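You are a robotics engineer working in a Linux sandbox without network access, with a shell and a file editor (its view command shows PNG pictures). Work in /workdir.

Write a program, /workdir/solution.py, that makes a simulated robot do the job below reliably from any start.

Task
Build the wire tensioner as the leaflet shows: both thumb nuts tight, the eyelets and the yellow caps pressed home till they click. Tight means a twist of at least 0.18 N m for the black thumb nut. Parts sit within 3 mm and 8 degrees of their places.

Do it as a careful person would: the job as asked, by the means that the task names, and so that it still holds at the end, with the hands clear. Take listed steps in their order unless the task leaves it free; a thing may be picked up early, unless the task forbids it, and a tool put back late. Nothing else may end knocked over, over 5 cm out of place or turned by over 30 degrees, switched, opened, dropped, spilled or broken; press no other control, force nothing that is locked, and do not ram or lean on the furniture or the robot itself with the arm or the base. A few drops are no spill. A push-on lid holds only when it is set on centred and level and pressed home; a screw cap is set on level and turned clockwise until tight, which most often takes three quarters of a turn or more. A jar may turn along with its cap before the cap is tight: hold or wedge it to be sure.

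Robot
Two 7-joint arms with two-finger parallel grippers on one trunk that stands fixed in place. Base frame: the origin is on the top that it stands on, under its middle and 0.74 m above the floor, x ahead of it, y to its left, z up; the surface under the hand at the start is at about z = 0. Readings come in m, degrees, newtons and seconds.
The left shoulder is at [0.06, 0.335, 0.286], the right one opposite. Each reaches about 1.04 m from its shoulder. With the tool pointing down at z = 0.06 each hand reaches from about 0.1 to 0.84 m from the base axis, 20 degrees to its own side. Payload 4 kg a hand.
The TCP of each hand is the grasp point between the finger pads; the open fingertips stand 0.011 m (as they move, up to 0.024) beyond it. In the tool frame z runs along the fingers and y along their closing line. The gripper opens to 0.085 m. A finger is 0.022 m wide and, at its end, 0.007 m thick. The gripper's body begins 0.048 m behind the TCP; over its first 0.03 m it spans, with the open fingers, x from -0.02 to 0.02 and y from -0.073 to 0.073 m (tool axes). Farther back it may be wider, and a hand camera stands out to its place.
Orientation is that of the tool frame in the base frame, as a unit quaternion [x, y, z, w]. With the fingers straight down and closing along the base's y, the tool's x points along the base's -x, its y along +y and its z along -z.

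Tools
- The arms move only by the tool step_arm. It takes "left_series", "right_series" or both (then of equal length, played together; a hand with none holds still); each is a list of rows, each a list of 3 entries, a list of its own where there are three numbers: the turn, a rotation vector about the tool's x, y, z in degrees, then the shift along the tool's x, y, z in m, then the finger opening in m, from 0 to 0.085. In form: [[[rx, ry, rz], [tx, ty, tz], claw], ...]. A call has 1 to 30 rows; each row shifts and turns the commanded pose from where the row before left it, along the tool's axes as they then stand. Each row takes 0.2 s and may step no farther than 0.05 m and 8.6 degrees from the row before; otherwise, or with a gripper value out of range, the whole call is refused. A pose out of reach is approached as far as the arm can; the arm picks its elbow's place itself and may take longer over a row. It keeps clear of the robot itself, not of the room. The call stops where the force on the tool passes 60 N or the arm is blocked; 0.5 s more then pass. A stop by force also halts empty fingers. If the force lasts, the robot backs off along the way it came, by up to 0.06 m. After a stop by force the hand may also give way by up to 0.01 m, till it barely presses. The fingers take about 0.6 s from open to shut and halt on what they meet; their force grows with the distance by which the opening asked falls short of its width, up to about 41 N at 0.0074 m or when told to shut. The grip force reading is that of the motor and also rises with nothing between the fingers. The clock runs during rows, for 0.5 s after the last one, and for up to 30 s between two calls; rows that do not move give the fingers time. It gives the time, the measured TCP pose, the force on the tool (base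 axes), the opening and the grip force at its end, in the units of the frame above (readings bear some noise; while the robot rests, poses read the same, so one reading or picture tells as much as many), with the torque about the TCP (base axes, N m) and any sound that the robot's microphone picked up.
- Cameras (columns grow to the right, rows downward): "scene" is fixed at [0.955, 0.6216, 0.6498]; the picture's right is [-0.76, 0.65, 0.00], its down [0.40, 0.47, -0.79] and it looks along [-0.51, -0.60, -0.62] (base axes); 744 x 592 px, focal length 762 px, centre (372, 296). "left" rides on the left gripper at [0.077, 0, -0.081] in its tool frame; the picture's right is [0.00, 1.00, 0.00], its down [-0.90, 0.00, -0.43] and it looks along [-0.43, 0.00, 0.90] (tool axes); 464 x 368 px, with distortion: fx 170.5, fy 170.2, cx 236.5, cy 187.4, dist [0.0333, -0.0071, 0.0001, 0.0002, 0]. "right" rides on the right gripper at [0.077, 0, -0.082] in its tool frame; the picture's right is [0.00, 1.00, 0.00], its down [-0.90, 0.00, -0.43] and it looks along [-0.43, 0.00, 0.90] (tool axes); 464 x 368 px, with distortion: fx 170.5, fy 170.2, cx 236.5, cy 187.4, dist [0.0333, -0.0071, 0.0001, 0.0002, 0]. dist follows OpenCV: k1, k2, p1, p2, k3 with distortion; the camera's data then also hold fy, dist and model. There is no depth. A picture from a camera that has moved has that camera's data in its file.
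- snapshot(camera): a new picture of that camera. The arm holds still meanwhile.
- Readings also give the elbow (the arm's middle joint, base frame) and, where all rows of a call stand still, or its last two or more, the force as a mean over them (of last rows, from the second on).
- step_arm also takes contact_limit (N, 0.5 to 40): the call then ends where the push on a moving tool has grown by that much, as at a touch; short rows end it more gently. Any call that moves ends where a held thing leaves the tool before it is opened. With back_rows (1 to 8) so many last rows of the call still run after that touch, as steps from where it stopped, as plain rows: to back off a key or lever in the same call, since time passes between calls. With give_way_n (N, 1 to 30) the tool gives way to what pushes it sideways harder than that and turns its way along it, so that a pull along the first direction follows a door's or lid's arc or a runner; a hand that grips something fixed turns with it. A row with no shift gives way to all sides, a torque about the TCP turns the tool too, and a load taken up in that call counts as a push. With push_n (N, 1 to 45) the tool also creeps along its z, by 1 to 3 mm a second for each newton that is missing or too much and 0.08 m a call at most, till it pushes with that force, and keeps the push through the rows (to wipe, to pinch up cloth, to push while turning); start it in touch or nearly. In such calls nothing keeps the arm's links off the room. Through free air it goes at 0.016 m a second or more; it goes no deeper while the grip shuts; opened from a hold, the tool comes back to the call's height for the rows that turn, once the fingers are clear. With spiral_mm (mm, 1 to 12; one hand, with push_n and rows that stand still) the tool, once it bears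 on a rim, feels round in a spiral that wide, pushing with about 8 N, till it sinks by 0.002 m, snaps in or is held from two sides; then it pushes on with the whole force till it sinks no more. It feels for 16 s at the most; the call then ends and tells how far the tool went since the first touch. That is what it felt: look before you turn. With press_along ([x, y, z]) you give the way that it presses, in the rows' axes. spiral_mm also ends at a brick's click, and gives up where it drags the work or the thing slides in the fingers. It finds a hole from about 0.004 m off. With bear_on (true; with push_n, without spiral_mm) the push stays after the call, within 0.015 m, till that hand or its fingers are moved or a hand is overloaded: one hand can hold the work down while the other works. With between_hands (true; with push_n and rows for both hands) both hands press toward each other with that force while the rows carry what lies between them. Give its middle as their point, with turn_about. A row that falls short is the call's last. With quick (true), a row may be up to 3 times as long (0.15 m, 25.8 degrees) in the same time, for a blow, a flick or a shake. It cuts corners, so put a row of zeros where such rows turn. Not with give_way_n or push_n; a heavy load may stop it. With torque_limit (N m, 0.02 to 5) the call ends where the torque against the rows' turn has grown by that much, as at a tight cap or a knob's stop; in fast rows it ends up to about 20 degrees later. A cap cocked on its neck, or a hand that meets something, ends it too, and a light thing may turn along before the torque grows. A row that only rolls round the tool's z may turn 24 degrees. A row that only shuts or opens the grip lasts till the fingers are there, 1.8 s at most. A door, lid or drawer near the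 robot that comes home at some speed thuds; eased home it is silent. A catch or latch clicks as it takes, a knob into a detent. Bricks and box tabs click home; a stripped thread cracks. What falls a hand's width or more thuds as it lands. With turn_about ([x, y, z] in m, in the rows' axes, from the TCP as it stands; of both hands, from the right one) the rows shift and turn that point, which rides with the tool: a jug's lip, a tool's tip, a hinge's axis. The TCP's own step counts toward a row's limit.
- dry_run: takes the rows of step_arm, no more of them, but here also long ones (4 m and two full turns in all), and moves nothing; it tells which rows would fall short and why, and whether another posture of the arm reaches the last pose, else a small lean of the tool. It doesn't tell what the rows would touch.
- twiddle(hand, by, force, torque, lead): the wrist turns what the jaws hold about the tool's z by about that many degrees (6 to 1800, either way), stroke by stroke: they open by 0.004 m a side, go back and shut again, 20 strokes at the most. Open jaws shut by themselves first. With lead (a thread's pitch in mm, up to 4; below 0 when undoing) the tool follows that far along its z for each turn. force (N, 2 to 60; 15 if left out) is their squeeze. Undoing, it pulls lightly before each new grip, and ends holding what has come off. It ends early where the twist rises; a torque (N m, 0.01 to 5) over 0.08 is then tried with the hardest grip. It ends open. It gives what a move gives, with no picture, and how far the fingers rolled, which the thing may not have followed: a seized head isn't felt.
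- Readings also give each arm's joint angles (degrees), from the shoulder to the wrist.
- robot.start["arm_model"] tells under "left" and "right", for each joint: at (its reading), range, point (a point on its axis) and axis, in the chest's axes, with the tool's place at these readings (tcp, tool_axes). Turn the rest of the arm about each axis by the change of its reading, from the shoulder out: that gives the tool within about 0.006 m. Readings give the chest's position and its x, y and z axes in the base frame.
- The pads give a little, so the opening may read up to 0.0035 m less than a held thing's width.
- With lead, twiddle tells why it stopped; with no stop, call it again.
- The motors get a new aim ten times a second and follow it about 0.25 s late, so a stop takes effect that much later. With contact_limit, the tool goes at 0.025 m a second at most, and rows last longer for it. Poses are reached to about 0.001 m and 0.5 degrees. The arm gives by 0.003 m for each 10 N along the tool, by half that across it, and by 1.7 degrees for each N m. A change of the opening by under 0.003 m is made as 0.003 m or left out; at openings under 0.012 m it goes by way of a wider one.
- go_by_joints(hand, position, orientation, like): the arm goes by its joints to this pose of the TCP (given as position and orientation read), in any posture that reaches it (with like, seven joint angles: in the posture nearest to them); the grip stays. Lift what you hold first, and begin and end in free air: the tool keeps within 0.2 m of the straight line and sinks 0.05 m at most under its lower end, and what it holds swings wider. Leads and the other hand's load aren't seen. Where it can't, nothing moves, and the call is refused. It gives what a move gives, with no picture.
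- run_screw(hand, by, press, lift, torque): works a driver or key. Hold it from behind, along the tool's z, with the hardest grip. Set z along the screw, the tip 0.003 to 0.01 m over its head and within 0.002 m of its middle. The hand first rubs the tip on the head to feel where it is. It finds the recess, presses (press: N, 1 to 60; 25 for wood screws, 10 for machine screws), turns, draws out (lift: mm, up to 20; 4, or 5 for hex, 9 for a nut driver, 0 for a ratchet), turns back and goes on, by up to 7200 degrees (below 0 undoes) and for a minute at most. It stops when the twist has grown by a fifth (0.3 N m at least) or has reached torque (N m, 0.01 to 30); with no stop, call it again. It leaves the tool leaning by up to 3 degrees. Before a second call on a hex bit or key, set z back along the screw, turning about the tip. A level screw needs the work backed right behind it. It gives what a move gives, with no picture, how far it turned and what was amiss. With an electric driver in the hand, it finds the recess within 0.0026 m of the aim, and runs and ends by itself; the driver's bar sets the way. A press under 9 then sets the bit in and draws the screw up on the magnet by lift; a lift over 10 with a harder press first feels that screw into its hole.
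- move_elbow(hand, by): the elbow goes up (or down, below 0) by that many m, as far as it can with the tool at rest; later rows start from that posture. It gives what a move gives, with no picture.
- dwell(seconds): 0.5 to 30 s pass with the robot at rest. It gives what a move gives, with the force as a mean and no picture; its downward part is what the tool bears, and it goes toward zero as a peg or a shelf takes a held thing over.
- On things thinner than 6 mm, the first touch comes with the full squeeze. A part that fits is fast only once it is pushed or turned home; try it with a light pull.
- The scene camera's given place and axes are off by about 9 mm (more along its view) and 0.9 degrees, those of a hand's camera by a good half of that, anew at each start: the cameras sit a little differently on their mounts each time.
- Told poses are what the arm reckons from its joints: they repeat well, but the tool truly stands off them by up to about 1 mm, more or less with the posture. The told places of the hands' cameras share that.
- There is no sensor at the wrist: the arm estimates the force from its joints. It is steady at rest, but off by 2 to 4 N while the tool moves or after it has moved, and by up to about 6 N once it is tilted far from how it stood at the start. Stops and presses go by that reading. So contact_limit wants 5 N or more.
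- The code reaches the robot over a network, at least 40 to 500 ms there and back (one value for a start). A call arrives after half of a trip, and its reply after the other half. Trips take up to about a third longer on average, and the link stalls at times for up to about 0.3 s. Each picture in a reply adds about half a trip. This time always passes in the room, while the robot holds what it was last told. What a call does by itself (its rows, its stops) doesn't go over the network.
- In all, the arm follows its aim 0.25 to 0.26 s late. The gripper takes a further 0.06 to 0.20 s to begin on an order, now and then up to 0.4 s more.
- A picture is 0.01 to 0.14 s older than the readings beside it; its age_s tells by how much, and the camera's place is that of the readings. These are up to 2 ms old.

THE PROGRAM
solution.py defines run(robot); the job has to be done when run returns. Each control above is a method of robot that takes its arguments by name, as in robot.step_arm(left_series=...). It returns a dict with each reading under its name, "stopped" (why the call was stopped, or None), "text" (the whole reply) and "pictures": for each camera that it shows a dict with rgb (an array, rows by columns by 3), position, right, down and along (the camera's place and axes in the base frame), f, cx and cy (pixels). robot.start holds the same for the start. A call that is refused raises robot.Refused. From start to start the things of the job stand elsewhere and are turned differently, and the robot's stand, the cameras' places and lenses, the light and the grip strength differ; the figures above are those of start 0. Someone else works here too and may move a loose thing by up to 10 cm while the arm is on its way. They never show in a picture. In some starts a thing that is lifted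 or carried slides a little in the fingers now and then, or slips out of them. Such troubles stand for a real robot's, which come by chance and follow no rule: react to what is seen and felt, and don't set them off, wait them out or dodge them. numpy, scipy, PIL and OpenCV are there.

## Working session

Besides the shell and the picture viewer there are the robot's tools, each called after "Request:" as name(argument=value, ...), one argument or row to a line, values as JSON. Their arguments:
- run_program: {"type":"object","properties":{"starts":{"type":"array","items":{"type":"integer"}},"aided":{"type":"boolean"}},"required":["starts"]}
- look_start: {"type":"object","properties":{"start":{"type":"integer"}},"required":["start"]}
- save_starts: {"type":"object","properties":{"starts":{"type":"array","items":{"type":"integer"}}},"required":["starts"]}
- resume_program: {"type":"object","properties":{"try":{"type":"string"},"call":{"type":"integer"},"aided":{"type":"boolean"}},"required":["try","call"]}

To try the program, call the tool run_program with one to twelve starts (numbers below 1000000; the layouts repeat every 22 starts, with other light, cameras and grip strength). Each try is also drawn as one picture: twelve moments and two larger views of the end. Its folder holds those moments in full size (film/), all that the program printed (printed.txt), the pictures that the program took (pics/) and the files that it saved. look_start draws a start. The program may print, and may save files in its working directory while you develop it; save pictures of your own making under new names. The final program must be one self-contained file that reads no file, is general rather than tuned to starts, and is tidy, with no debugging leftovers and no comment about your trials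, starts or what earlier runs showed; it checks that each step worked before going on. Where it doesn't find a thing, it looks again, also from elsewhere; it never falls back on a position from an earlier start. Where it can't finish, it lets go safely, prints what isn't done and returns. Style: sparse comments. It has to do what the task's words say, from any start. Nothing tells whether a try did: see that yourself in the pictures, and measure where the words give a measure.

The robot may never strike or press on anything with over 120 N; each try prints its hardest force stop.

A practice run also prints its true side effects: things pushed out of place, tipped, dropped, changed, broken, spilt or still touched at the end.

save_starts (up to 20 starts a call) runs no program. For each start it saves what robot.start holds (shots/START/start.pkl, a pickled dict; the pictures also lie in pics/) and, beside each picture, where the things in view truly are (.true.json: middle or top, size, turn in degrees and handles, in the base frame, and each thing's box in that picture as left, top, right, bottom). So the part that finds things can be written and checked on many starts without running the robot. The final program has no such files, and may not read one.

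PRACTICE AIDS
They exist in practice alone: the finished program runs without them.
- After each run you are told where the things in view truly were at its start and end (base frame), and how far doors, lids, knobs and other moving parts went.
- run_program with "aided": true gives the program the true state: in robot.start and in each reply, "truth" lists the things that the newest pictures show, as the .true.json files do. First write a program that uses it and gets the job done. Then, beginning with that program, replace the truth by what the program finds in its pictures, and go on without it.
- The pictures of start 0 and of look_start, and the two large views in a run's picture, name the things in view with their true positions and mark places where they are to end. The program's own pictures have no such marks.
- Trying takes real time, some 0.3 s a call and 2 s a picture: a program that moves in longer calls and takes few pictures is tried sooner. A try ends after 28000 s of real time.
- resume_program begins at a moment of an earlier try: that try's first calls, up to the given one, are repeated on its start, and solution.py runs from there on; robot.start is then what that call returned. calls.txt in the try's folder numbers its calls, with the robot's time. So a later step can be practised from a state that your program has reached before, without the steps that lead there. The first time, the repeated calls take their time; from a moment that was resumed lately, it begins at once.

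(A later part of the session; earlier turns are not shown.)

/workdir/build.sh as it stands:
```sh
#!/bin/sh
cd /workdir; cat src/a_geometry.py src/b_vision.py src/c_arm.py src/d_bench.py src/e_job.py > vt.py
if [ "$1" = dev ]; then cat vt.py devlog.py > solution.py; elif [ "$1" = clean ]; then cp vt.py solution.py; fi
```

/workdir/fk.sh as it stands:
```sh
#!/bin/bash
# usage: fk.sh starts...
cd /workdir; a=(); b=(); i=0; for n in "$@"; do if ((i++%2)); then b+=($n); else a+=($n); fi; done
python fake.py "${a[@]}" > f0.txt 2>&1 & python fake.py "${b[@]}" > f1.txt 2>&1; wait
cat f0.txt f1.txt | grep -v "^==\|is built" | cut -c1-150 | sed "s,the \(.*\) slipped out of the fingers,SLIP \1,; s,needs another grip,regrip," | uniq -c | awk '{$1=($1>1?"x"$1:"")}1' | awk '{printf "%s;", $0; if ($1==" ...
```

View /workdir/m.png

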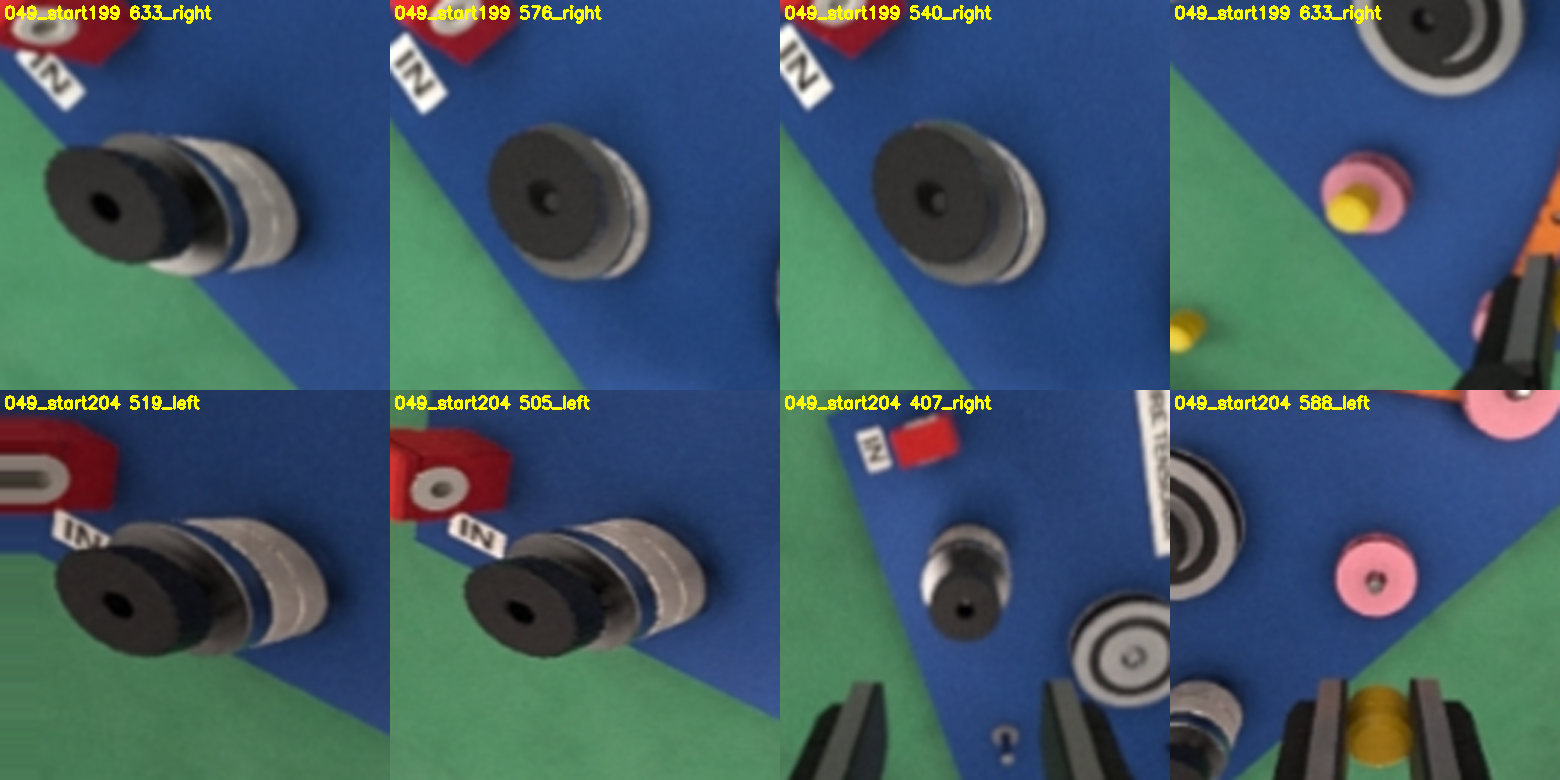

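```bash
cd /workdir; rm -rf src_053; cp -r src src_053; TROUBLE=1 ./fk.sh 3 11; ./build.sh dev
```

```text
 * go_by_joints; * moved disc; RESULT 3 ok t 967 calls 434 pics 76 cpu 32 [];
 * go_by_joints; RESULT 11 ok t 930 calls 415 pics 75 cpu 31 [];
```

Request:
run_program(
  starts=[210,211,212,213,214,215,216,217,218,219,220,231],
)

```text
start 210: the program ran to its end; ended at 1359 s after 666 calls; force stops 0; side effects: none; picture: runs/053_start210/film.png
truly, at the start (base frame, m): tensioner plate middle [0.233, 0.058, 0.029], turned 174.0 degrees; steel pressure disc middle [0.01, 0.192, 0.004], turned -118.0 degrees; white wiper pad middle [0.123, 0.242, 0.005], turned 92.0 degrees; white wiper pad middle [0.377, 0.263, 0.005], turned 113.0 degrees; steel pressure disc middle [0.307, 0.219, 0.004], turned -102.0 degrees; tension wheel middle [0.292, 0.338, 0.008], turned 32.0 degrees; orange dancer arm middle [0.018, -0.203, 0.016], turned -3.0 degrees; pink guide pulley middle [0.167, -0.137, 0.006], turned -111.0 degrees; pink guide pulley middle [0.415, -0.179, 0.006], turned -59.0 degrees; black thumb nut middle [0.17, 0.327, 0.008], turned -28.0 degrees; black thumb nut middle [0.263, -0.113, 0.008], turned -147.0 degrees; yellow retaining cap middle [0.087, -0.124, 0.007], turned 24.0 degrees; yellow retaining cap middle [0.266, -0.328, 0.007], turned 0.0 degrees; yellow retaining cap middle [0.201, -0.065, 0.007], turned 175.0 degrees; red wire eyelet middle [0.387, -0.359, 0.007], turned 180.0 degrees; red wire eyelet middle [0.447, -0.035, 0.007], turned 171.0 degrees
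truly, at the end (base frame, m): tensioner plate middle [0.233, 0.059, 0.029], turned 175.0 degrees; steel pressure disc middle [0.312, 0.087, 0.046], turned 146.0 degrees; white wiper pad middle [0.311, 0.086, 0.037], turned 165.0 degrees; white wiper pad middle [0.311, 0.086, 0.027], turned 117.0 degrees; steel pressure disc middle [0.311, 0.086, 0.018], turned -108.0 degrees; tension wheel middle [0.242, 0.028, 0.022], turned 26.0 degrees; orange dancer arm middle [0.147, 0.055, 0.028], turned 120.0 degrees; pink guide pulley middle [0.125, 0.093, 0.029], turned -36.0 degrees; pink guide pulley middle [0.207, 0.103, 0.02], turned -19.0 degrees; black thumb nut middle [0.243, 0.028, 0.039], turned 55.0 degrees; black thumb nut middle [0.311, 0.086, 0.058], turned -176.0 degrees; yellow retaining cap middle [0.125, 0.092, 0.043], turned 67.0 degrees; yellow retaining cap middle [0.167, 0.02, 0.029], turned -5.0 degrees; yellow retaining cap middle [0.208, 0.103, 0.033], turned -99.0 degrees; red wire eyelet middle [0.368, 0.081, 0.023], turned -6.0 degrees; red wire eyelet middle [0.097, 0.022, 0.023], turned -5.0 degrees
[260] the fingers missed the disc
[1359] the tensioner is built

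start 211: the program ran to its end; ended at 1257 s after 693 calls; force stops 0; side effects: none; picture: runs/053_start211/film.png
truly, at the start (base frame, m): tensioner plate middle [0.295, -0.05, 0.029], turned -90.0 degrees; steel pressure disc middle [0.448, -0.014, 0.004], turned 139.0 degrees; white wiper pad middle [0.297, 0.226, 0.005], turned -11.0 degrees; white wiper pad middle [0.49, 0.202, 0.005], turned 94.0 degrees; steel pressure disc middle [0.304, 0.305, 0.004], turned 35.0 degrees; tension wheel middle [0.383, 0.295, 0.008], turned -105.0 degrees; orange dancer arm middle [0.186, -0.418, 0.016], turned 89.0 degrees; pink guide pulley middle [0.339, -0.318, 0.006], turned -44.0 degrees; pink guide pulley middle [0.044, -0.148, 0.006], turned -153.0 degrees; black thumb nut middle [0.091, 0.126, 0.008], turned -58.0 degrees; black thumb nut middle [0.42, 0.11, 0.008], turned 59.0 degrees; yellow retaining cap middle [0.522, -0.229, 0.007], turned -173.0 degrees; yellow retaining cap middle [0.253, -0.422, 0.007], turned -147.0 degrees; red wire eyelet middle [0.5, -0.298, 0.007], turned -151.0 degrees; red wire eyelet middle [0.15, 0.061, 0.007], turned -32.0 degrees; leaflet middle [0.673, -0.039, 0.133], turned -93.0 degrees
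truly, at the end (base frame, m): tensioner plate middle [0.295, -0.051, 0.029], turned -90.0 degrees; steel pressure disc middle [0.259, 0.024, 0.046], turned 154.0 degrees; white wiper pad middle [0.259, 0.024, 0.027], turned 1.0 degrees; white wiper pad middle [0.259, 0.024, 0.037], turned 113.0 degrees; steel pressure disc middle [0.26, 0.025, 0.018], turned 18.0 degrees; tension wheel middle [0.324, -0.039, 0.022], turned 38.0 degrees; orange dancer arm middle [0.305, -0.135, 0.028], turned -147.0 degrees; pink guide pulley middle [0.269, -0.159, 0.029], turned 165.0 degrees; black thumb nut middle [0.324, -0.039, 0.039], turned -103.0 degrees; black thumb nut middle [0.259, 0.024, 0.058], turned 44.0 degrees; yellow retaining cap middle [0.34, -0.113, 0.029], turned 130.0 degrees; yellow retaining cap middle [0.269, -0.159, 0.042], turned 170.0 degrees; red wire eyelet middle [0.345, -0.183, 0.023], turned 90.0 degrees; red wire eyelet middle [0.26, 0.081, 0.023], turned -90.0 degrees
[336] the wheel slipped out of the fingers
[357] the tension wheel has not stayed on
[1257] the tensioner is built

start 212: the program ran to its end; ended at 1093 s after 670 calls; force stops 0; side effects: none; picture: runs/053_start212/film.png
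truly, at the start (base frame, m): tensioner plate middle [0.45, -0.055, 0.029], turned 0.0 degrees; steel pressure disc middle [0.151, 0.114, 0.004], turned 105.0 degrees; white wiper pad middle [0.382, 0.057, 0.005], turned 167.0 degrees; white wiper pad middle [0.424, 0.144, 0.005], turned 154.0 degrees; steel pressure disc middle [0.194, -0.16, 0.004], turned 58.0 degrees; tension wheel middle [0.208, 0.02, 0.008], turned 175.0 degrees; orange dancer arm middle [0.72, -0.27, 0.016], turned 44.0 degrees; pink guide pulley middle [0.517, 0.166, 0.006], turned -19.0 degrees; pink guide pulley middle [0.719, 0.042, 0.006], turned 129.0 degrees; black thumb nut middle [0.26, 0.124, 0.008], turned 110.0 degrees; black thumb nut middle [0.432, -0.215, 0.008], turned -164.0 degrees; yellow retaining cap middle [0.613, 0.131, 0.007], turned 112.0 degrees; yellow retaining cap middle [0.441, 0.055, 0.007], turned -121.0 degrees; yellow retaining cap middle [0.89, 0.046, 0.007], turned -71.0 degrees; red wire eyelet middle [0.709, 0.174, 0.007], turned 87.0 degrees; red wire eyelet middle [0.359, 0.114, 0.007], turned -32.0 degrees
truly, at the end (base frame, m): tensioner plate middle [0.45, -0.055, 0.029], turned 0.0 degrees; steel pressure disc middle [0.375, -0.089, 0.046], turned 67.0 degrees; white wiper pad middle [0.375, -0.089, 0.027], turned 154.0 degrees; white wiper pad middle [0.375, -0.089, 0.037], turned 150.0 degrees; steel pressure disc middle [0.374, -0.09, 0.018], turned 87.0 degrees; tension wheel middle [0.438, -0.025, 0.022], turned 160.0 degrees; orange dancer arm middle [0.534, -0.045, 0.028], turned -58.0 degrees; pink guide pulley middle [0.479, -0.097, 0.02], turned -20.0 degrees; pink guide pulley middle [0.557, -0.082, 0.029], turned 162.0 degrees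; black thumb nut middle [0.438, -0.025, 0.039], turned 94.0 degrees; black thumb nut middle [0.375, -0.09, 0.058], turned 178.0 degrees; yellow retaining cap middle [0.512, -0.01, 0.029], turned 157.0 degrees; yellow retaining cap middle [0.48, -0.097, 0.033], turned -136.0 degrees; yellow retaining cap middle [0.557, -0.082, 0.042], turned -24.0 degrees; red wire eyelet middle [0.318, -0.089, 0.023], turned -1.0 degrees; red wire eyelet middle [0.582, -0.006, 0.023], turned 179.0 degrees
[192] the fingers missed the disc
[946] the cap over the plate pulley does not go on
[1093] the tensioner is built

start 213: the program ran to its end; ended at 1422 s after 705 calls; force stops 0; side effects: none; picture: runs/053_start213/film.png
truly, at the start (base frame, m): tensioner plate middle [0.158, 0.116, 0.029], turned 86.0 degrees; steel pressure disc middle [0.192, 0.366, 0.004], turned 87.0 degrees; white wiper pad middle [0.019, 0.213, 0.005], turned -34.0 degrees; steel pressure disc middle [0.288, 0.438, 0.004], turned 134.0 degrees; tension wheel middle [0.358, 0.111, 0.008], turned -85.0 degrees; orange dancer arm middle [0.05, -0.157, 0.016], turned -138.0 degrees; pink guide pulley middle [0.353, -0.095, 0.006], turned -145.0 degrees; pink guide pulley middle [0.23, -0.119, 0.006], turned -126.0 degrees; black thumb nut middle [-0.035, 0.315, 0.008], turned 29.0 degrees; black thumb nut middle [0.31, 0.199, 0.008], turned 75.0 degrees; yellow retaining cap middle [0.372, 0.008, 0.007], turned 36.0 degrees; yellow retaining cap middle [0.33, -0.179, 0.007], turned -127.0 degrees; yellow retaining cap middle [0.269, 0.098, 0.007], turned -110.0 degrees; red wire eyelet middle [0.161, -0.088, 0.007], turned -40.0 degrees; red wire eyelet middle [0.31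, 0.262, 0.007], turned -128.0 degrees; leaflet middle [0.52, 0.11, 0.133], turned -90.0 degrees
truly, at the end (base frame, m): tensioner plate middle [0.158, 0.115, 0.029], turned 86.0 degrees; steel pressure disc middle [0.188, 0.038, 0.046], turned 98.0 degrees; white wiper pad middle [0.188, 0.038, 0.027], turned -153.0 degrees; white wiper pad middle [0.188, 0.038, 0.037], turned 83.0 degrees; steel pressure disc middle [0.188, 0.038, 0.018], turned 130.0 degrees; tension wheel middle [0.128, 0.105, 0.022], turned -58.0 degrees; orange dancer arm middle [0.153, 0.2, 0.028], turned 30.0 degrees; pink guide pulley middle [0.203, 0.142, 0.02], turned -120.0 degrees; pink guide pulley middle [0.191, 0.222, 0.029], turned -51.0 degrees; black thumb nut middle [0.128, 0.105, 0.039], turned -124.0 degrees; black thumb nut middle [0.188, 0.038, 0.058], turned 30.0 degrees; yellow retaining cap middle [0.118, 0.18, 0.029], turned 40.0 degrees; yellow retaining cap middle [0.191, 0.222, 0.042], turned -20.0 degrees; yellow retaining cap middle [0.202, 0.142, 0.033], turned -96.0 degrees; red wire eyelet middle [0.117, 0.25, 0.023], turned -94.0 degrees; red wire eyelet middle [0.185, -0.019, 0.023], turned 87.0 degrees
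[208] no clear way for the left arm
[1422] the tensioner is built

start 214: the program ran to its end; ended at 1033 s after 629 calls; force stops 0; side effects: none; picture: runs/053_start214/film.png
truly, at the start (base frame, m): tensioner plate middle [0.452, 0.172, 0.029], turned -11.0 degrees; steel pressure disc middle [0.762, 0.156, 0.004], turned 45.0 degrees; white wiper pad middle [0.836, 0.184, 0.005], turned 11.0 degrees; white wiper pad middle [0.538, -0.032, 0.005], turned 71.0 degrees; steel pressure disc middle [0.437, -0.023, 0.004], turned 142.0 degrees; tension wheel middle [0.721, 0.012, 0.008], turned 88.0 degrees; orange dancer arm middle [0.075, 0.106, 0.016], turned -122.0 degrees; pink guide pulley middle [0.287, -0.034, 0.006], turned -131.0 degrees; pink guide pulley middle [0.149, 0.117, 0.006], turned 20.0 degrees; black thumb nut middle [0.515, -0.086, 0.008], turned 175.0 degrees; black thumb nut middle [0.743, -0.077, 0.008], turned -47.0 degrees; yellow retaining cap middle [0.397, -0.15, 0.007], turned 38.0 degrees; yellow retaining cap middle [0.273, 0.038, 0.007], turned 4.0 degrees; yellow retaining cap middle [0.205, -0.051, 0.007], turned 171.0 degrees; red wire eyelet middle [0.605, -0.11, 0.007], turned 47.0 degrees; red wire eyelet middle [0.607, 0.008, 0.007], turned 71.0 degrees
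truly, at the end (base frame, m): tensioner plate middle [0.451, 0.172, 0.029], turned -11.0 degrees; steel pressure disc middle [0.371, 0.152, 0.046], turned -26.0 degrees; white wiper pad middle [0.371, 0.152, 0.037], turned -72.0 degrees; white wiper pad middle [0.371, 0.151, 0.027], turned 108.0 degrees; steel pressure disc middle [0.371, 0.152, 0.018], turned 160.0 degrees; tension wheel middle [0.445, 0.203, 0.022], turned -177.0 degrees; orange dancer arm middle [0.536, 0.166, 0.028], turned -68.0 degrees; pink guide pulley middle [0.553, 0.125, 0.029], turned -158.0 degrees; pink guide pulley middle [0.473, 0.125, 0.02], turned -6.0 degrees; black thumb nut middle [0.371, 0.151, 0.058], turned 159.0 degrees; black thumb nut middle [0.445, 0.203, 0.039], turned 48.0 degrees; yellow retaining cap middle [0.473, 0.125, 0.033], turned 57.0 degrees; yellow retaining cap middle [0.553, 0.125, 0.042], turned -18.0 degrees; yellow retaining cap middle [0.521, 0.204, 0.029], turned -153.0 degrees; red wire eyelet middle [0.59, 0.196, 0.023], turned 170.0 degrees; red wire eyelet middle [0.315, 0.162, 0.023], turned -11.0 degrees
[104] the eyelet needs another grip
[900] the pulley needs another grip
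[983] the cap does not look as it should
[1033] the tensioner is built

start 215: the program ran to its end; ended at 1564 s after 777 calls; force stops 0; side effects: none; picture: runs/053_start215/film.png
truly, at the start (base frame, m): tensioner plate middle [0.536, -0.167, 0.029], turned -143.0 degrees; steel pressure disc middle [0.546, 0.024, 0.004], turned 108.0 degrees; white wiper pad middle [0.404, 0.071, 0.005], turned 28.0 degrees; white wiper pad middle [0.295, -0.236, 0.005], turned -167.0 degrees; steel pressure disc middle [0.343, 0.112, 0.004], turned 96.0 degrees; tension wheel middle [0.283, -0.11, 0.008], turned 4.0 degrees; orange dancer arm middle [0.758, -0.226, 0.016], turned 60.0 degrees; pink guide pulley middle [0.522, 0.151, 0.006], turned 154.0 degrees; pink guide pulley middle [0.837, -0.169, 0.006], turned 171.0 degrees; black thumb nut middle [0.45, 0.166, 0.008], turned 101.0 degrees; black thumb nut middle [0.341, 0.056, 0.008], turned 68.0 degrees; yellow retaining cap middle [0.764, 0.203, 0.007], turned -177.0 degrees; yellow retaining cap middle [0.456, 0.064, 0.007], turned 73.0 degrees; yellow retaining cap middle [0.753, -0.122, 0.007], turned 79.0 degrees; red wire eyelet middle [0.622, 0.032, 0.007], turned -14.0 degrees; red wire eyelet middle [0.931, 0.083, 0.007], turned -90.0 degrees
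truly, at the end (base frame, m): tensioner plate middle [0.536, -0.167, 0.029], turned -142.0 degrees; steel pressure disc middle [0.574, -0.093, 0.018], turned 147.0 degrees; white wiper pad middle [0.574, -0.093, 0.027], turned 10.0 degrees; white wiper pad middle [0.573, -0.093, 0.037], turned -24.0 degrees; steel pressure disc middle [0.574, -0.094, 0.046], turned 66.0 degrees; tension wheel middle [0.563, -0.184, 0.022], turned 60.0 degrees; orange dancer arm middle [0.474, -0.228, 0.028], turned 163.0 degrees; pink guide pulley middle [0.487, -0.152, 0.02], turned 132.0 degrees; pink guide pulley middle [0.432, -0.216, 0.029], turned -85.0 degrees; black thumb nut middle [0.574, -0.093, 0.058], turned -3.0 degrees; black thumb nut middle [0.564, -0.183, 0.039], turned 120.0 degrees; yellow retaining cap middle [0.514, -0.24, 0.029], turned 43.0 degrees; yellow retaining cap middle [0.486, -0.152, 0.033], turned 51.0 degrees; yellow retaining cap middle [0.432, -0.216, 0.042], turned -138.0 degrees; red wire eyelet middle [0.462, -0.287, 0.023], turned 38.0 degrees; red wire eyelet middle [0.619, -0.059, 0.023], turned -143.0 degrees
[271] the fingers missed the disc
[403] the pad slipped out of the fingers
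[850] the nut slipped out of the fingers
[1318] the cap needs another grip
[1563] the tensioner is built

start 216: the program ran to its end; ended at 1112 s after 693 calls; force stops 0; side effects: none; picture: runs/053_start216/film.png
truly, at the start (base frame, m): tensioner plate middle [0.295, 0.05, 0.029], turned -90.0 degrees; steel pressure disc middle [0.522, 0.102, 0.004], turned -90.0 degrees; white wiper pad middle [0.372, 0.384, 0.005], turned -122.0 degrees; white wiper pad middle [0.16, 0.336, 0.005], turned 121.0 degrees; steel pressure disc middle [0.176, 0.232, 0.004], turned 110.0 degrees; tension wheel middle [0.456, 0.286, 0.008], turned 33.0 degrees; pink guide pulley middle [0.099, -0.056, 0.006], turned 5.0 degrees; pink guide pulley middle [0.148, 0.046, 0.006], turned 135.0 degrees; black thumb nut middle [0.217, 0.405, 0.008], turned 113.0 degrees; black thumb nut middle [0.072, 0.101, 0.008], turned 150.0 degrees; yellow retaining cap middle [0.184, 0.092, 0.007], turned -178.0 degrees; yellow retaining cap middle [0.195, -0.202, 0.007], turned -1.0 degrees; yellow retaining cap middle [0.454, -0.173, 0.007], turned -78.0 degrees; red wire eyelet middle [0.456, 0.016, 0.011], turned 0.0 degrees; red wire eyelet middle [0.339, -0.145, 0.007], turned 40.0 degrees; leaflet middle [0.68, 0.041, 0.133], turned -91.0 degrees
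truly, at the end (base frame, m): tensioner plate middle [0.295, 0.05, 0.029], turned -90.0 degrees; steel pressure disc middle [0.261, 0.125, 0.018], turned -75.0 degrees; white wiper pad middle [0.26, 0.125, 0.027], turned -25.0 degrees; white wiper pad middle [0.26, 0.125, 0.037], turned -58.0 degrees; steel pressure disc middle [0.26, 0.125, 0.046], turned 95.0 degrees; tension wheel middle [0.325, 0.062, 0.022], turned 94.0 degrees; orange dancer arm middle [0.305, -0.035, 0.028], turned -146.0 degrees; pink guide pulley middle [0.269, -0.06, 0.029], turned -59.0 degrees; pink guide pulley middle [0.253, 0.02, 0.02], turned 120.0 degrees; black thumb nut middle [0.325, 0.062, 0.039], turned 173.0 degrees; black thumb nut middle [0.26, 0.125, 0.058], turned 37.0 degrees; yellow retaining cap middle [0.269, -0.059, 0.042], turned -113.0 degrees; yellow retaining cap middle [0.34, -0.012, 0.029], turned -46.0 degrees; yellow retaining cap middle [0.253, 0.02, 0.033], turned -89.0 degrees; red wire eyelet middle [0.345, -0.082, 0.023], turned -90.0 degrees; red wire eyelet middle [0.26, 0.182, 0.023], turned -90.0 degrees
[1017] the fingers missed the cap
[1112] the tensioner is built

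start 217: the program ran to its end; ended at 1114 s after 667 calls; force stops 0; side effects: none; picture: runs/053_start217/film.png
truly, at the start (base frame, m): tensioner plate middle [0.55, -0.055, 0.029], turned 0.0 degrees; steel pressure disc middle [0.23, -0.048, 0.004], turned -11.0 degrees; white wiper pad middle [0.416, 0.071, 0.005], turned -152.0 degrees; white wiper pad middle [0.366, 0.159, 0.005], turned -78.0 degrees; steel pressure disc middle [0.423, -0.189, 0.004], turned -167.0 degrees; tension wheel middle [0.524, 0.08, 0.008], turned 28.0 degrees; orange dancer arm middle [0.746, -0.09, 0.016], turned 99.0 degrees; pink guide pulley middle [0.566, -0.23, 0.006], turned -30.0 degrees; pink guide pulley middle [0.724, 0.16, 0.006], turned -161.0 degrees; black thumb nut middle [0.555, 0.182, 0.008], turned -23.0 degrees; black thumb nut middle [0.454, -0.276, 0.008], turned -1.0 degrees; yellow retaining cap middle [0.501, -0.209, 0.007], turned -72.0 degrees; yellow retaining cap middle [0.838, 0.05, 0.007], turned -40.0 degrees; yellow retaining cap middle [0.814, -0.226, 0.007], turned 12.0 degrees; red wire eyelet middle [0.81, -0.081, 0.007], turned 91.0 degrees; red wire eyelet middle [0.26, 0.03, 0.007], turned -159.0 degrees
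truly, at the end (base frame, m): tensioner plate middle [0.547, -0.055, 0.029], turned 1.0 degrees; steel pressure disc middle [0.473, -0.091, 0.046], turned 1.0 degrees; white wiper pad middle [0.473, -0.091, 0.037], turned -153.0 degrees; white wiper pad middle [0.472, -0.091, 0.027], turned -65.0 degrees; steel pressure disc middle [0.472, -0.091, 0.018], turned -152.0 degrees; tension wheel middle [0.535, -0.025, 0.022], turned 28.0 degrees; orange dancer arm middle [0.631, -0.045, 0.028], turned -58.0 degrees; pink guide pulley middle [0.578, -0.097, 0.02], turned -13.0 degrees; pink guide pulley middle [0.655, -0.081, 0.029], turned 97.0 degrees; black thumb nut middle [0.472, -0.091, 0.058], turned -98.0 degrees; black thumb nut middle [0.535, -0.025, 0.039], turned 30.0 degrees; yellow retaining cap middle [0.577, -0.097, 0.033], turned -56.0 degrees; yellow retaining cap middle [0.654, -0.081, 0.042], turned 11.0 degrees; yellow retaining cap middle [0.609, -0.01, 0.029], turned -78.0 degrees; red wire eyelet middle [0.679, -0.004, 0.023], turned 180.0 degrees; red wire eyelet middle [0.415, -0.091, 0.023], turned -179.0 degrees
[62] the eyelet slipped out of the fingers
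[819] the lever needs another grip
[1114] the tensioner is built

start 218: the program ran to its end; ended at 996 s after 593 calls; force stops 0; side effects: none; picture: runs/053_start218/film.png
truly, at the start (base frame, m): tensioner plate middle [0.45, -0.055, 0.029], turned 0.0 degrees; steel pressure disc middle [0.228, -0.14, 0.004], turned 66.0 degrees; white wiper pad middle [0.443, -0.234, 0.005], turned -29.0 degrees; white wiper pad middle [0.41, 0.099, 0.005], turned -2.0 degrees; steel pressure disc middle [0.332, 0.17, 0.004], turned 14.0 degrees; tension wheel middle [0.206, 0.021, 0.008], turned 131.0 degrees; orange dancer arm middle [0.67, -0.067, 0.016], turned -80.0 degrees; pink guide pulley middle [0.799, -0.22, 0.006], turned -7.0 degrees; pink guide pulley middle [0.831, -0.045, 0.006], turned 43.0 degrees; black thumb nut middle [0.334, 0.06, 0.008], turned 151.0 degrees; black thumb nut middle [0.399, 0.165, 0.008], turned 102.0 degrees; yellow retaining cap middle [0.605, 0.15, 0.007], turned 46.0 degrees; yellow retaining cap middle [0.684, 0.146, 0.007], turned 18.0 degrees; yellow retaining cap middle [0.485, 0.154, 0.007], turned 34.0 degrees; red wire eyelet middle [0.641, -0.209, 0.007], turned 153.0 degrees; red wire eyelet middle [0.732, -0.008, 0.007], turned 173.0 degrees
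truly, at the end (base frame, m): tensioner plate middle [0.45, -0.056, 0.029], turned 0.0 degrees; steel pressure disc middle [0.375, -0.091, 0.018], turned 80.0 degrees; white wiper pad middle [0.375, -0.091, 0.027], turned -32.0 degrees; white wiper pad middle [0.375, -0.091, 0.037], turned -30.0 degrees; steel pressure disc middle [0.375, -0.091, 0.046], turned 45.0 degrees; tension wheel middle [0.437, -0.026, 0.022], turned 117.0 degrees; orange dancer arm middle [0.534, -0.045, 0.028], turned -57.0 degrees; pink guide pulley middle [0.48, -0.098, 0.02], turned 112.0 degrees; pink guide pulley middle [0.558, -0.081, 0.029], turned -72.0 degrees; black thumb nut middle [0.437, -0.026, 0.039], turned 136.0 degrees; black thumb nut middle [0.375, -0.091, 0.058], turned 68.0 degrees; yellow retaining cap middle [0.558, -0.081, 0.042], turned 23.0 degrees; yellow retaining cap middle [0.511, -0.01, 0.029], turned -13.0 degrees; yellow retaining cap middle [0.48, -0.097, 0.033], turned 41.0 degrees; red wire eyelet middle [0.318, -0.091, 0.023], turned 0.0 degrees; red wire eyelet middle [0.581, -0.005, 0.023], turned -180.0 degrees
[996] the tensioner is built

start 219: the program ran to its end; ended at 1110 s after 704 calls; force stops 0; side effects: none; picture: runs/053_start219/film.png
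truly, at the start (base frame, m): tensioner plate middle [0.295, 0.05, 0.029], turned -90.0 degrees; steel pressure disc middle [0.195, 0.378, 0.004], turned -69.0 degrees; white wiper pad middle [0.407, 0.307, 0.005], turned -13.0 degrees; white wiper pad middle [0.442, 0.389, 0.005], turned -126.0 degrees; steel pressure disc middle [0.425, 0.196, 0.004], turned 89.0 degrees; tension wheel middle [0.508, -0.005, 0.008], turned -105.0 degrees; orange dancer arm middle [0.177, -0.149, 0.016], turned -21.0 degrees; pink guide pulley middle [0.158, 0.153, 0.006], turned 10.0 degrees; pink guide pulley middle [0.106, -0.023, 0.006], turned 132.0 degrees; black thumb nut middle [0.106, 0.181, 0.008], turned 14.0 degrees; black thumb nut middle [0.524, -0.135, 0.008], turned -3.0 degrees; yellow retaining cap middle [0.372, -0.296, 0.007], turned 118.0 degrees; yellow retaining cap middle [0.121, 0.035, 0.007], turned 104.0 degrees; yellow retaining cap middle [0.487, -0.348, 0.007], turned 125.0 degrees; red wire eyelet middle [0.358, -0.184, 0.007], turned 75.0 degrees; red wire eyelet middle [0.178, -0.266, 0.007], turned -19.0 degrees
truly, at the end (base frame, m): tensioner plate middle [0.295, 0.049, 0.029], turned -90.0 degrees; steel pressure disc middle [0.26, 0.124, 0.046], turned -69.0 degrees; white wiper pad middle [0.26, 0.124, 0.027], turned 40.0 degrees; white wiper pad middle [0.26, 0.124, 0.037], turned -148.0 degrees; steel pressure disc middle [0.26, 0.125, 0.018], turned 89.0 degrees; tension wheel middle [0.325, 0.061, 0.022], turned -74.0 degrees; orange dancer arm middle [0.305, -0.035, 0.028], turned -147.0 degrees; pink guide pulley middle [0.253, 0.019, 0.02], turned -11.0 degrees; pink guide pulley middle [0.268, -0.059, 0.029], turned 137.0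 degrees; black thumb nut middle [0.26, 0.124, 0.058], turned -88.0 degrees; black thumb nut middle [0.325, 0.061, 0.039], turned 30.0 degrees; yellow retaining cap middle [0.253, 0.019, 0.033], turned 99.0 degrees; yellow retaining cap middle [0.268, -0.059, 0.042], turned 12.0 degrees; yellow retaining cap middle [0.34, -0.013, 0.029], turned 170.0 degrees; red wire eyelet middle [0.26, 0.181, 0.023], turned -90.0 degrees; red wire eyelet middle [0.345, -0.083, 0.023], turned 90.0 degrees
[59] the eyelet slipped out of the fingers
[325] the fingers missed the disc
[1110] the tensioner is built

start 220: the program ran to its end; ended at 1239 s after 647 calls; force stops 0; side effects: none; picture: runs/053_start220/film.png
truly, at the start (base frame, m): tensioner plate middle [0.466, 0.102, 0.029], turned -9.0 degrees; steel pressure disc middle [0.683, 0.038, 0.004], turned 153.0 degrees; white wiper pad middle [0.495, -0.097, 0.005], turned -147.0 degrees; white wiper pad middle [0.772, 0.128, 0.005], turned 168.0 degrees; steel pressure disc middle [0.594, -0.065, 0.004], turned 114.0 degrees; tension wheel middle [0.798, -0.007, 0.008], turned -75.0 degrees; orange dancer arm middle [0.193, 0.242, 0.016], turned 140.0 degrees; pink guide pulley middle [0.247, 0.002, 0.006], turned -42.0 degrees; pink guide pulley middle [0.192, 0.124, 0.006], turned 137.0 degrees; black thumb nut middle [0.614, 0.283, 0.008], turned -116.0 degrees; black thumb nut middle [0.526, -0.035, 0.008], turned -145.0 degrees; yellow retaining cap middle [0.145, 0.169, 0.007], turned -5.0 degrees; yellow retaining cap middle [0.25, 0.113, 0.007], turned 28.0 degrees; yellow retaining cap middle [0.279, -0.148, 0.007], turned -19.0 degrees; red wire eyelet middle [0.074, -0.056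, 0.007], turned 48.0 degrees; red wire eyelet middle [0.155, -0.018, 0.007], turned 91.0 degrees
truly, at the end (base frame, m): tensioner plate middle [0.465, 0.102, 0.029], turned -9.0 degrees; steel pressure disc middle [0.386, 0.078, 0.046], turned 144.0 degrees; white wiper pad middle [0.386, 0.079, 0.027], turned -126.0 degrees; white wiper pad middle [0.386, 0.079, 0.037], turned -144.0 degrees; steel pressure disc middle [0.386, 0.078, 0.018], turned 135.0 degrees; tension wheel middle [0.458, 0.133, 0.022], turned 171.0 degrees; orange dancer arm middle [0.55, 0.099, 0.028], turned -66.0 degrees; pink guide pulley middle [0.568, 0.06, 0.029], turned -4.0 degrees; pink guide pulley middle [0.489, 0.056, 0.02], turned 100.0 degrees; black thumb nut middle [0.458, 0.133, 0.039], turned -133.0 degrees; black thumb nut middle [0.385, 0.078, 0.058], turned 131.0 degrees; yellow retaining cap middle [0.488, 0.056, 0.033], turned -37.0 degrees; yellow retaining cap middle [0.533, 0.137, 0.029], turned 70.0 degrees; yellow retaining cap middle [0.568, 0.06, 0.042], turned 28.0 degrees; red wire eyelet middle [0.603, 0.131, 0.023], turned 172.0 degrees; red wire eyelet middle [0.329, 0.087, 0.023], turned -8.0 degrees
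[1238] the tensioner is built

start 231: the program ran to its end; ended at 986 s after 572 calls; force stops 0; side effects: none; picture: runs/053_start231/film.png
truly, at the start (base frame, m): tensioner plate middle [0.45, 0.055, 0.029], turned 180.0 degrees; steel pressure disc middle [0.514, -0.15, 0.004], turned -68.0 degrees; white wiper pad middle [0.675, 0.058, 0.005], turned -124.0 degrees; white wiper pad middle [0.66, -0.077, 0.005], turned -31.0 degrees; steel pressure disc middle [0.698, 0.207, 0.004], turned -180.0 degrees; tension wheel middle [0.554, -0.077, 0.008], turned -6.0 degrees; orange dancer arm middle [0.16, 0.168, 0.016], turned -150.0 degrees; pink guide pulley middle [0.251, 0.094, 0.006], turned -50.0 degrees; pink guide pulley middle [0.194, 0.001, 0.006], turned -73.0 degrees; black thumb nut middle [0.754, 0.009, 0.008], turned 72.0 degrees; black thumb nut middle [0.822, 0.099, 0.008], turned -39.0 degrees; yellow retaining cap middle [0.25, -0.058, 0.007], turned -165.0 degrees; yellow retaining cap middle [0.33, 0.24, 0.007], turned 75.0 degrees; yellow retaining cap middle [0.39, 0.157, 0.007], turned -174.0 degrees; red wire eyelet middle [0.427, 0.222, 0.007], turned 111.0 degrees; red wire eyelet middle [0.627, -0.156, 0.007], turned 51.0 degrees
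truly, at the end (base frame, m): tensioner plate middle [0.449, 0.055, 0.029], turned 180.0 degrees; steel pressure disc middle [0.524, 0.09, 0.018], turned -38.0 degrees; white wiper pad middle [0.525, 0.089, 0.037], turned -117.0 degrees; white wiper pad middle [0.524, 0.09, 0.027], turned -14.0 degrees; steel pressure disc middle [0.524, 0.09, 0.046], turned 165.0 degrees; tension wheel middle [0.461, 0.025, 0.022], turned 9.0 degrees; orange dancer arm middle [0.363, 0.044, 0.028], turned 125.0 degrees; pink guide pulley middle [0.419, 0.096, 0.02], turned -64.0 degrees; pink guide pulley middle [0.338, 0.08, 0.029], turned -38.0 degrees; black thumb nut middle [0.525, 0.089, 0.058], turned -34.0 degrees; black thumb nut middle [0.461, 0.025, 0.039], turned -159.0 degrees; yellow retaining cap middle [0.338, 0.079, 0.042], turned -144.0 degrees; yellow retaining cap middle [0.42, 0.097, 0.033], turned 61.0 degrees; yellow retaining cap middle [0.387, 0.01, 0.029], turned -143.0 degrees; red wire eyelet middle [0.317, 0.005, 0.023], turned 0.0 degrees; red wire eyelet middle [0.582, 0.089, 0.023], turned -179.0 degrees
[821] the lever needs another grip
[986] the tensioner is built
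```

```bash
cd /workdir; ls; ls -d */ | head -50; wc -l src/*.py solution.py
```

```text
a.png
a0.txt
a1.txt
a2.txt
after.txt
am.py
b0.txt
b1.txt
b2.txt
ba.py
before.txt
bg
build.sh
cal11.pkl
cal_res0.pkl
cal_res1.pkl
caps.pkl
cs.py
det.pkl
det.txt
devlog.py
e.txt
e1.py
e10.py
e11.py
e12.py
e13.py
e14.py
e15.py
e2.py
e3.py
e4.py
e4h.py
e5.py
e6.py
e7.py
e8.py
e9.py
ed.py
endcrop.py
exp1.py
exp2.py
exp3.py
eye.py
eyz.py
f0.txt
f1.txt
fa.txt
fake.py
fall.txt
fb.txt
fc.txt
fk.sh
g0.txt
g1.txt
h0.txt
h1.txt
hard.txt
l0.txt
l1.txt
l15.txt
l17.txt
l2.txt
l21.txt
l3.txt
lastpics.py
latecrop.py
ld.py
lie.py
lie_t.py
log.txt
m.png
mont.py
ns.py
p.py
p1.py
pics
postcrop.py
put.py
rect.py
rp.py
runs
sharp.npy
shim.py
shots
smp.py
smp_cache.pkl
solution.py
solution_ok041.py
src
src_041
src_046
src_049
src_053
src_ctx10
src_ctx11
src_ctx12
src_ctx7
src_ctx8
src_ctx9
src_old
start0
summ.py
t1.py
t2.py
t_124.py
t_127.py
t_15.py
t_15b.py
t_15c.py
t_196.py
t_196b.py
t_3.py
t_57.py
t_c1.py
t_c2.py
t_c3.py
t_c4.py
t_cal.py
t_cal2.py
t_cal3.py
t_d1.py
t_d2.py
t_dabs.py
t_dbg.py
t_det.py
t_e.py
t_ey.py
t_feas.py
t_fix.py
t_foot.py
t_fp.py
t_fp2.py
t_fp3.py
t_g.py
t_h.py
t_hem.py
t_hem2.py
t_l17.py
t_leaf.py
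t_load.py
t_n.py
t_n2.py
t_over.py
t_pl.py
t_pl2.py
t_pr.py
t_r.py
t_rep.py
t_rng.py
t_sharp.py
t_sight.py
t_slip.py
t_t.py
t_tone.py
t_un.py
t_v.py
t_v45.py
t_w.py
t_way.py
t_way2.py
t_why.py
tr.py
v
vis0.py
vt.py
vw.py
x1.py
x10.py
x11.py
x12.py
x13.py
x2.py
x3.py
x4.py
x5.py
x6.py
x7.py
x9.py
x9h.py
xl.py
bg/
pics/
runs/
shots/
src/
src_041/
src_046/
src_049/
src_053/
src_ctx10/
src_ctx11/
src_ctx12/
src_ctx7/
src_ctx8/
src_ctx9/
src_old/
start0/
v/
   365 src/a_geometry.py
   435 src/b_vision.py
   303 src/c_arm.py
   159 src/d_bench.py
   817 src/e_job.py
  2146 solution.py
  4225 total
```

```bash
cd /workdir; ls runs | tail -30; diff -r src src_053 && echo same; cat build.sh; ls runs/*053* | head -40
```

```text
048_start2
048_start20
048_start7
049_start198
049_start199
049_start200
049_start201
049_start202
049_start203
049_start204
049_start205
049_start206
049_start207
049_start208
049_start209
050_start209
051_start209
052_start209
053_start210
053_start211
053_start212
053_start213
053_start214
053_start215
053_start216
053_start217
053_start218
053_start219
053_start220
053_start231
same
#!/bin/sh
cd /workdir; cat src/a_geometry.py src/b_vision.py src/c_arm.py src/d_bench.py src/e_job.py > vt.py
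if [ "$1" = dev ]; then cat vt.py devlog.py > solution.py; elif [ "$1" = clean ]; then cp vt.py solution.py; fi
runs/053_start210:
calls.txt
film
film.png
log.txt
pics
printed.txt
solution.py
views.pkl

runs/053_start211:
calls.txt
film
film.png
log.txt
pics
printed.txt
solution.py
views.pkl

runs/053_start212:
calls.txt
film
film.png
log.txt
pics
printed.txt
solution.py
views.pkl

runs/053_start213:
calls.txt
film
film.png
log.txt
pics
printed.txt
solution.py
views.pkl
```

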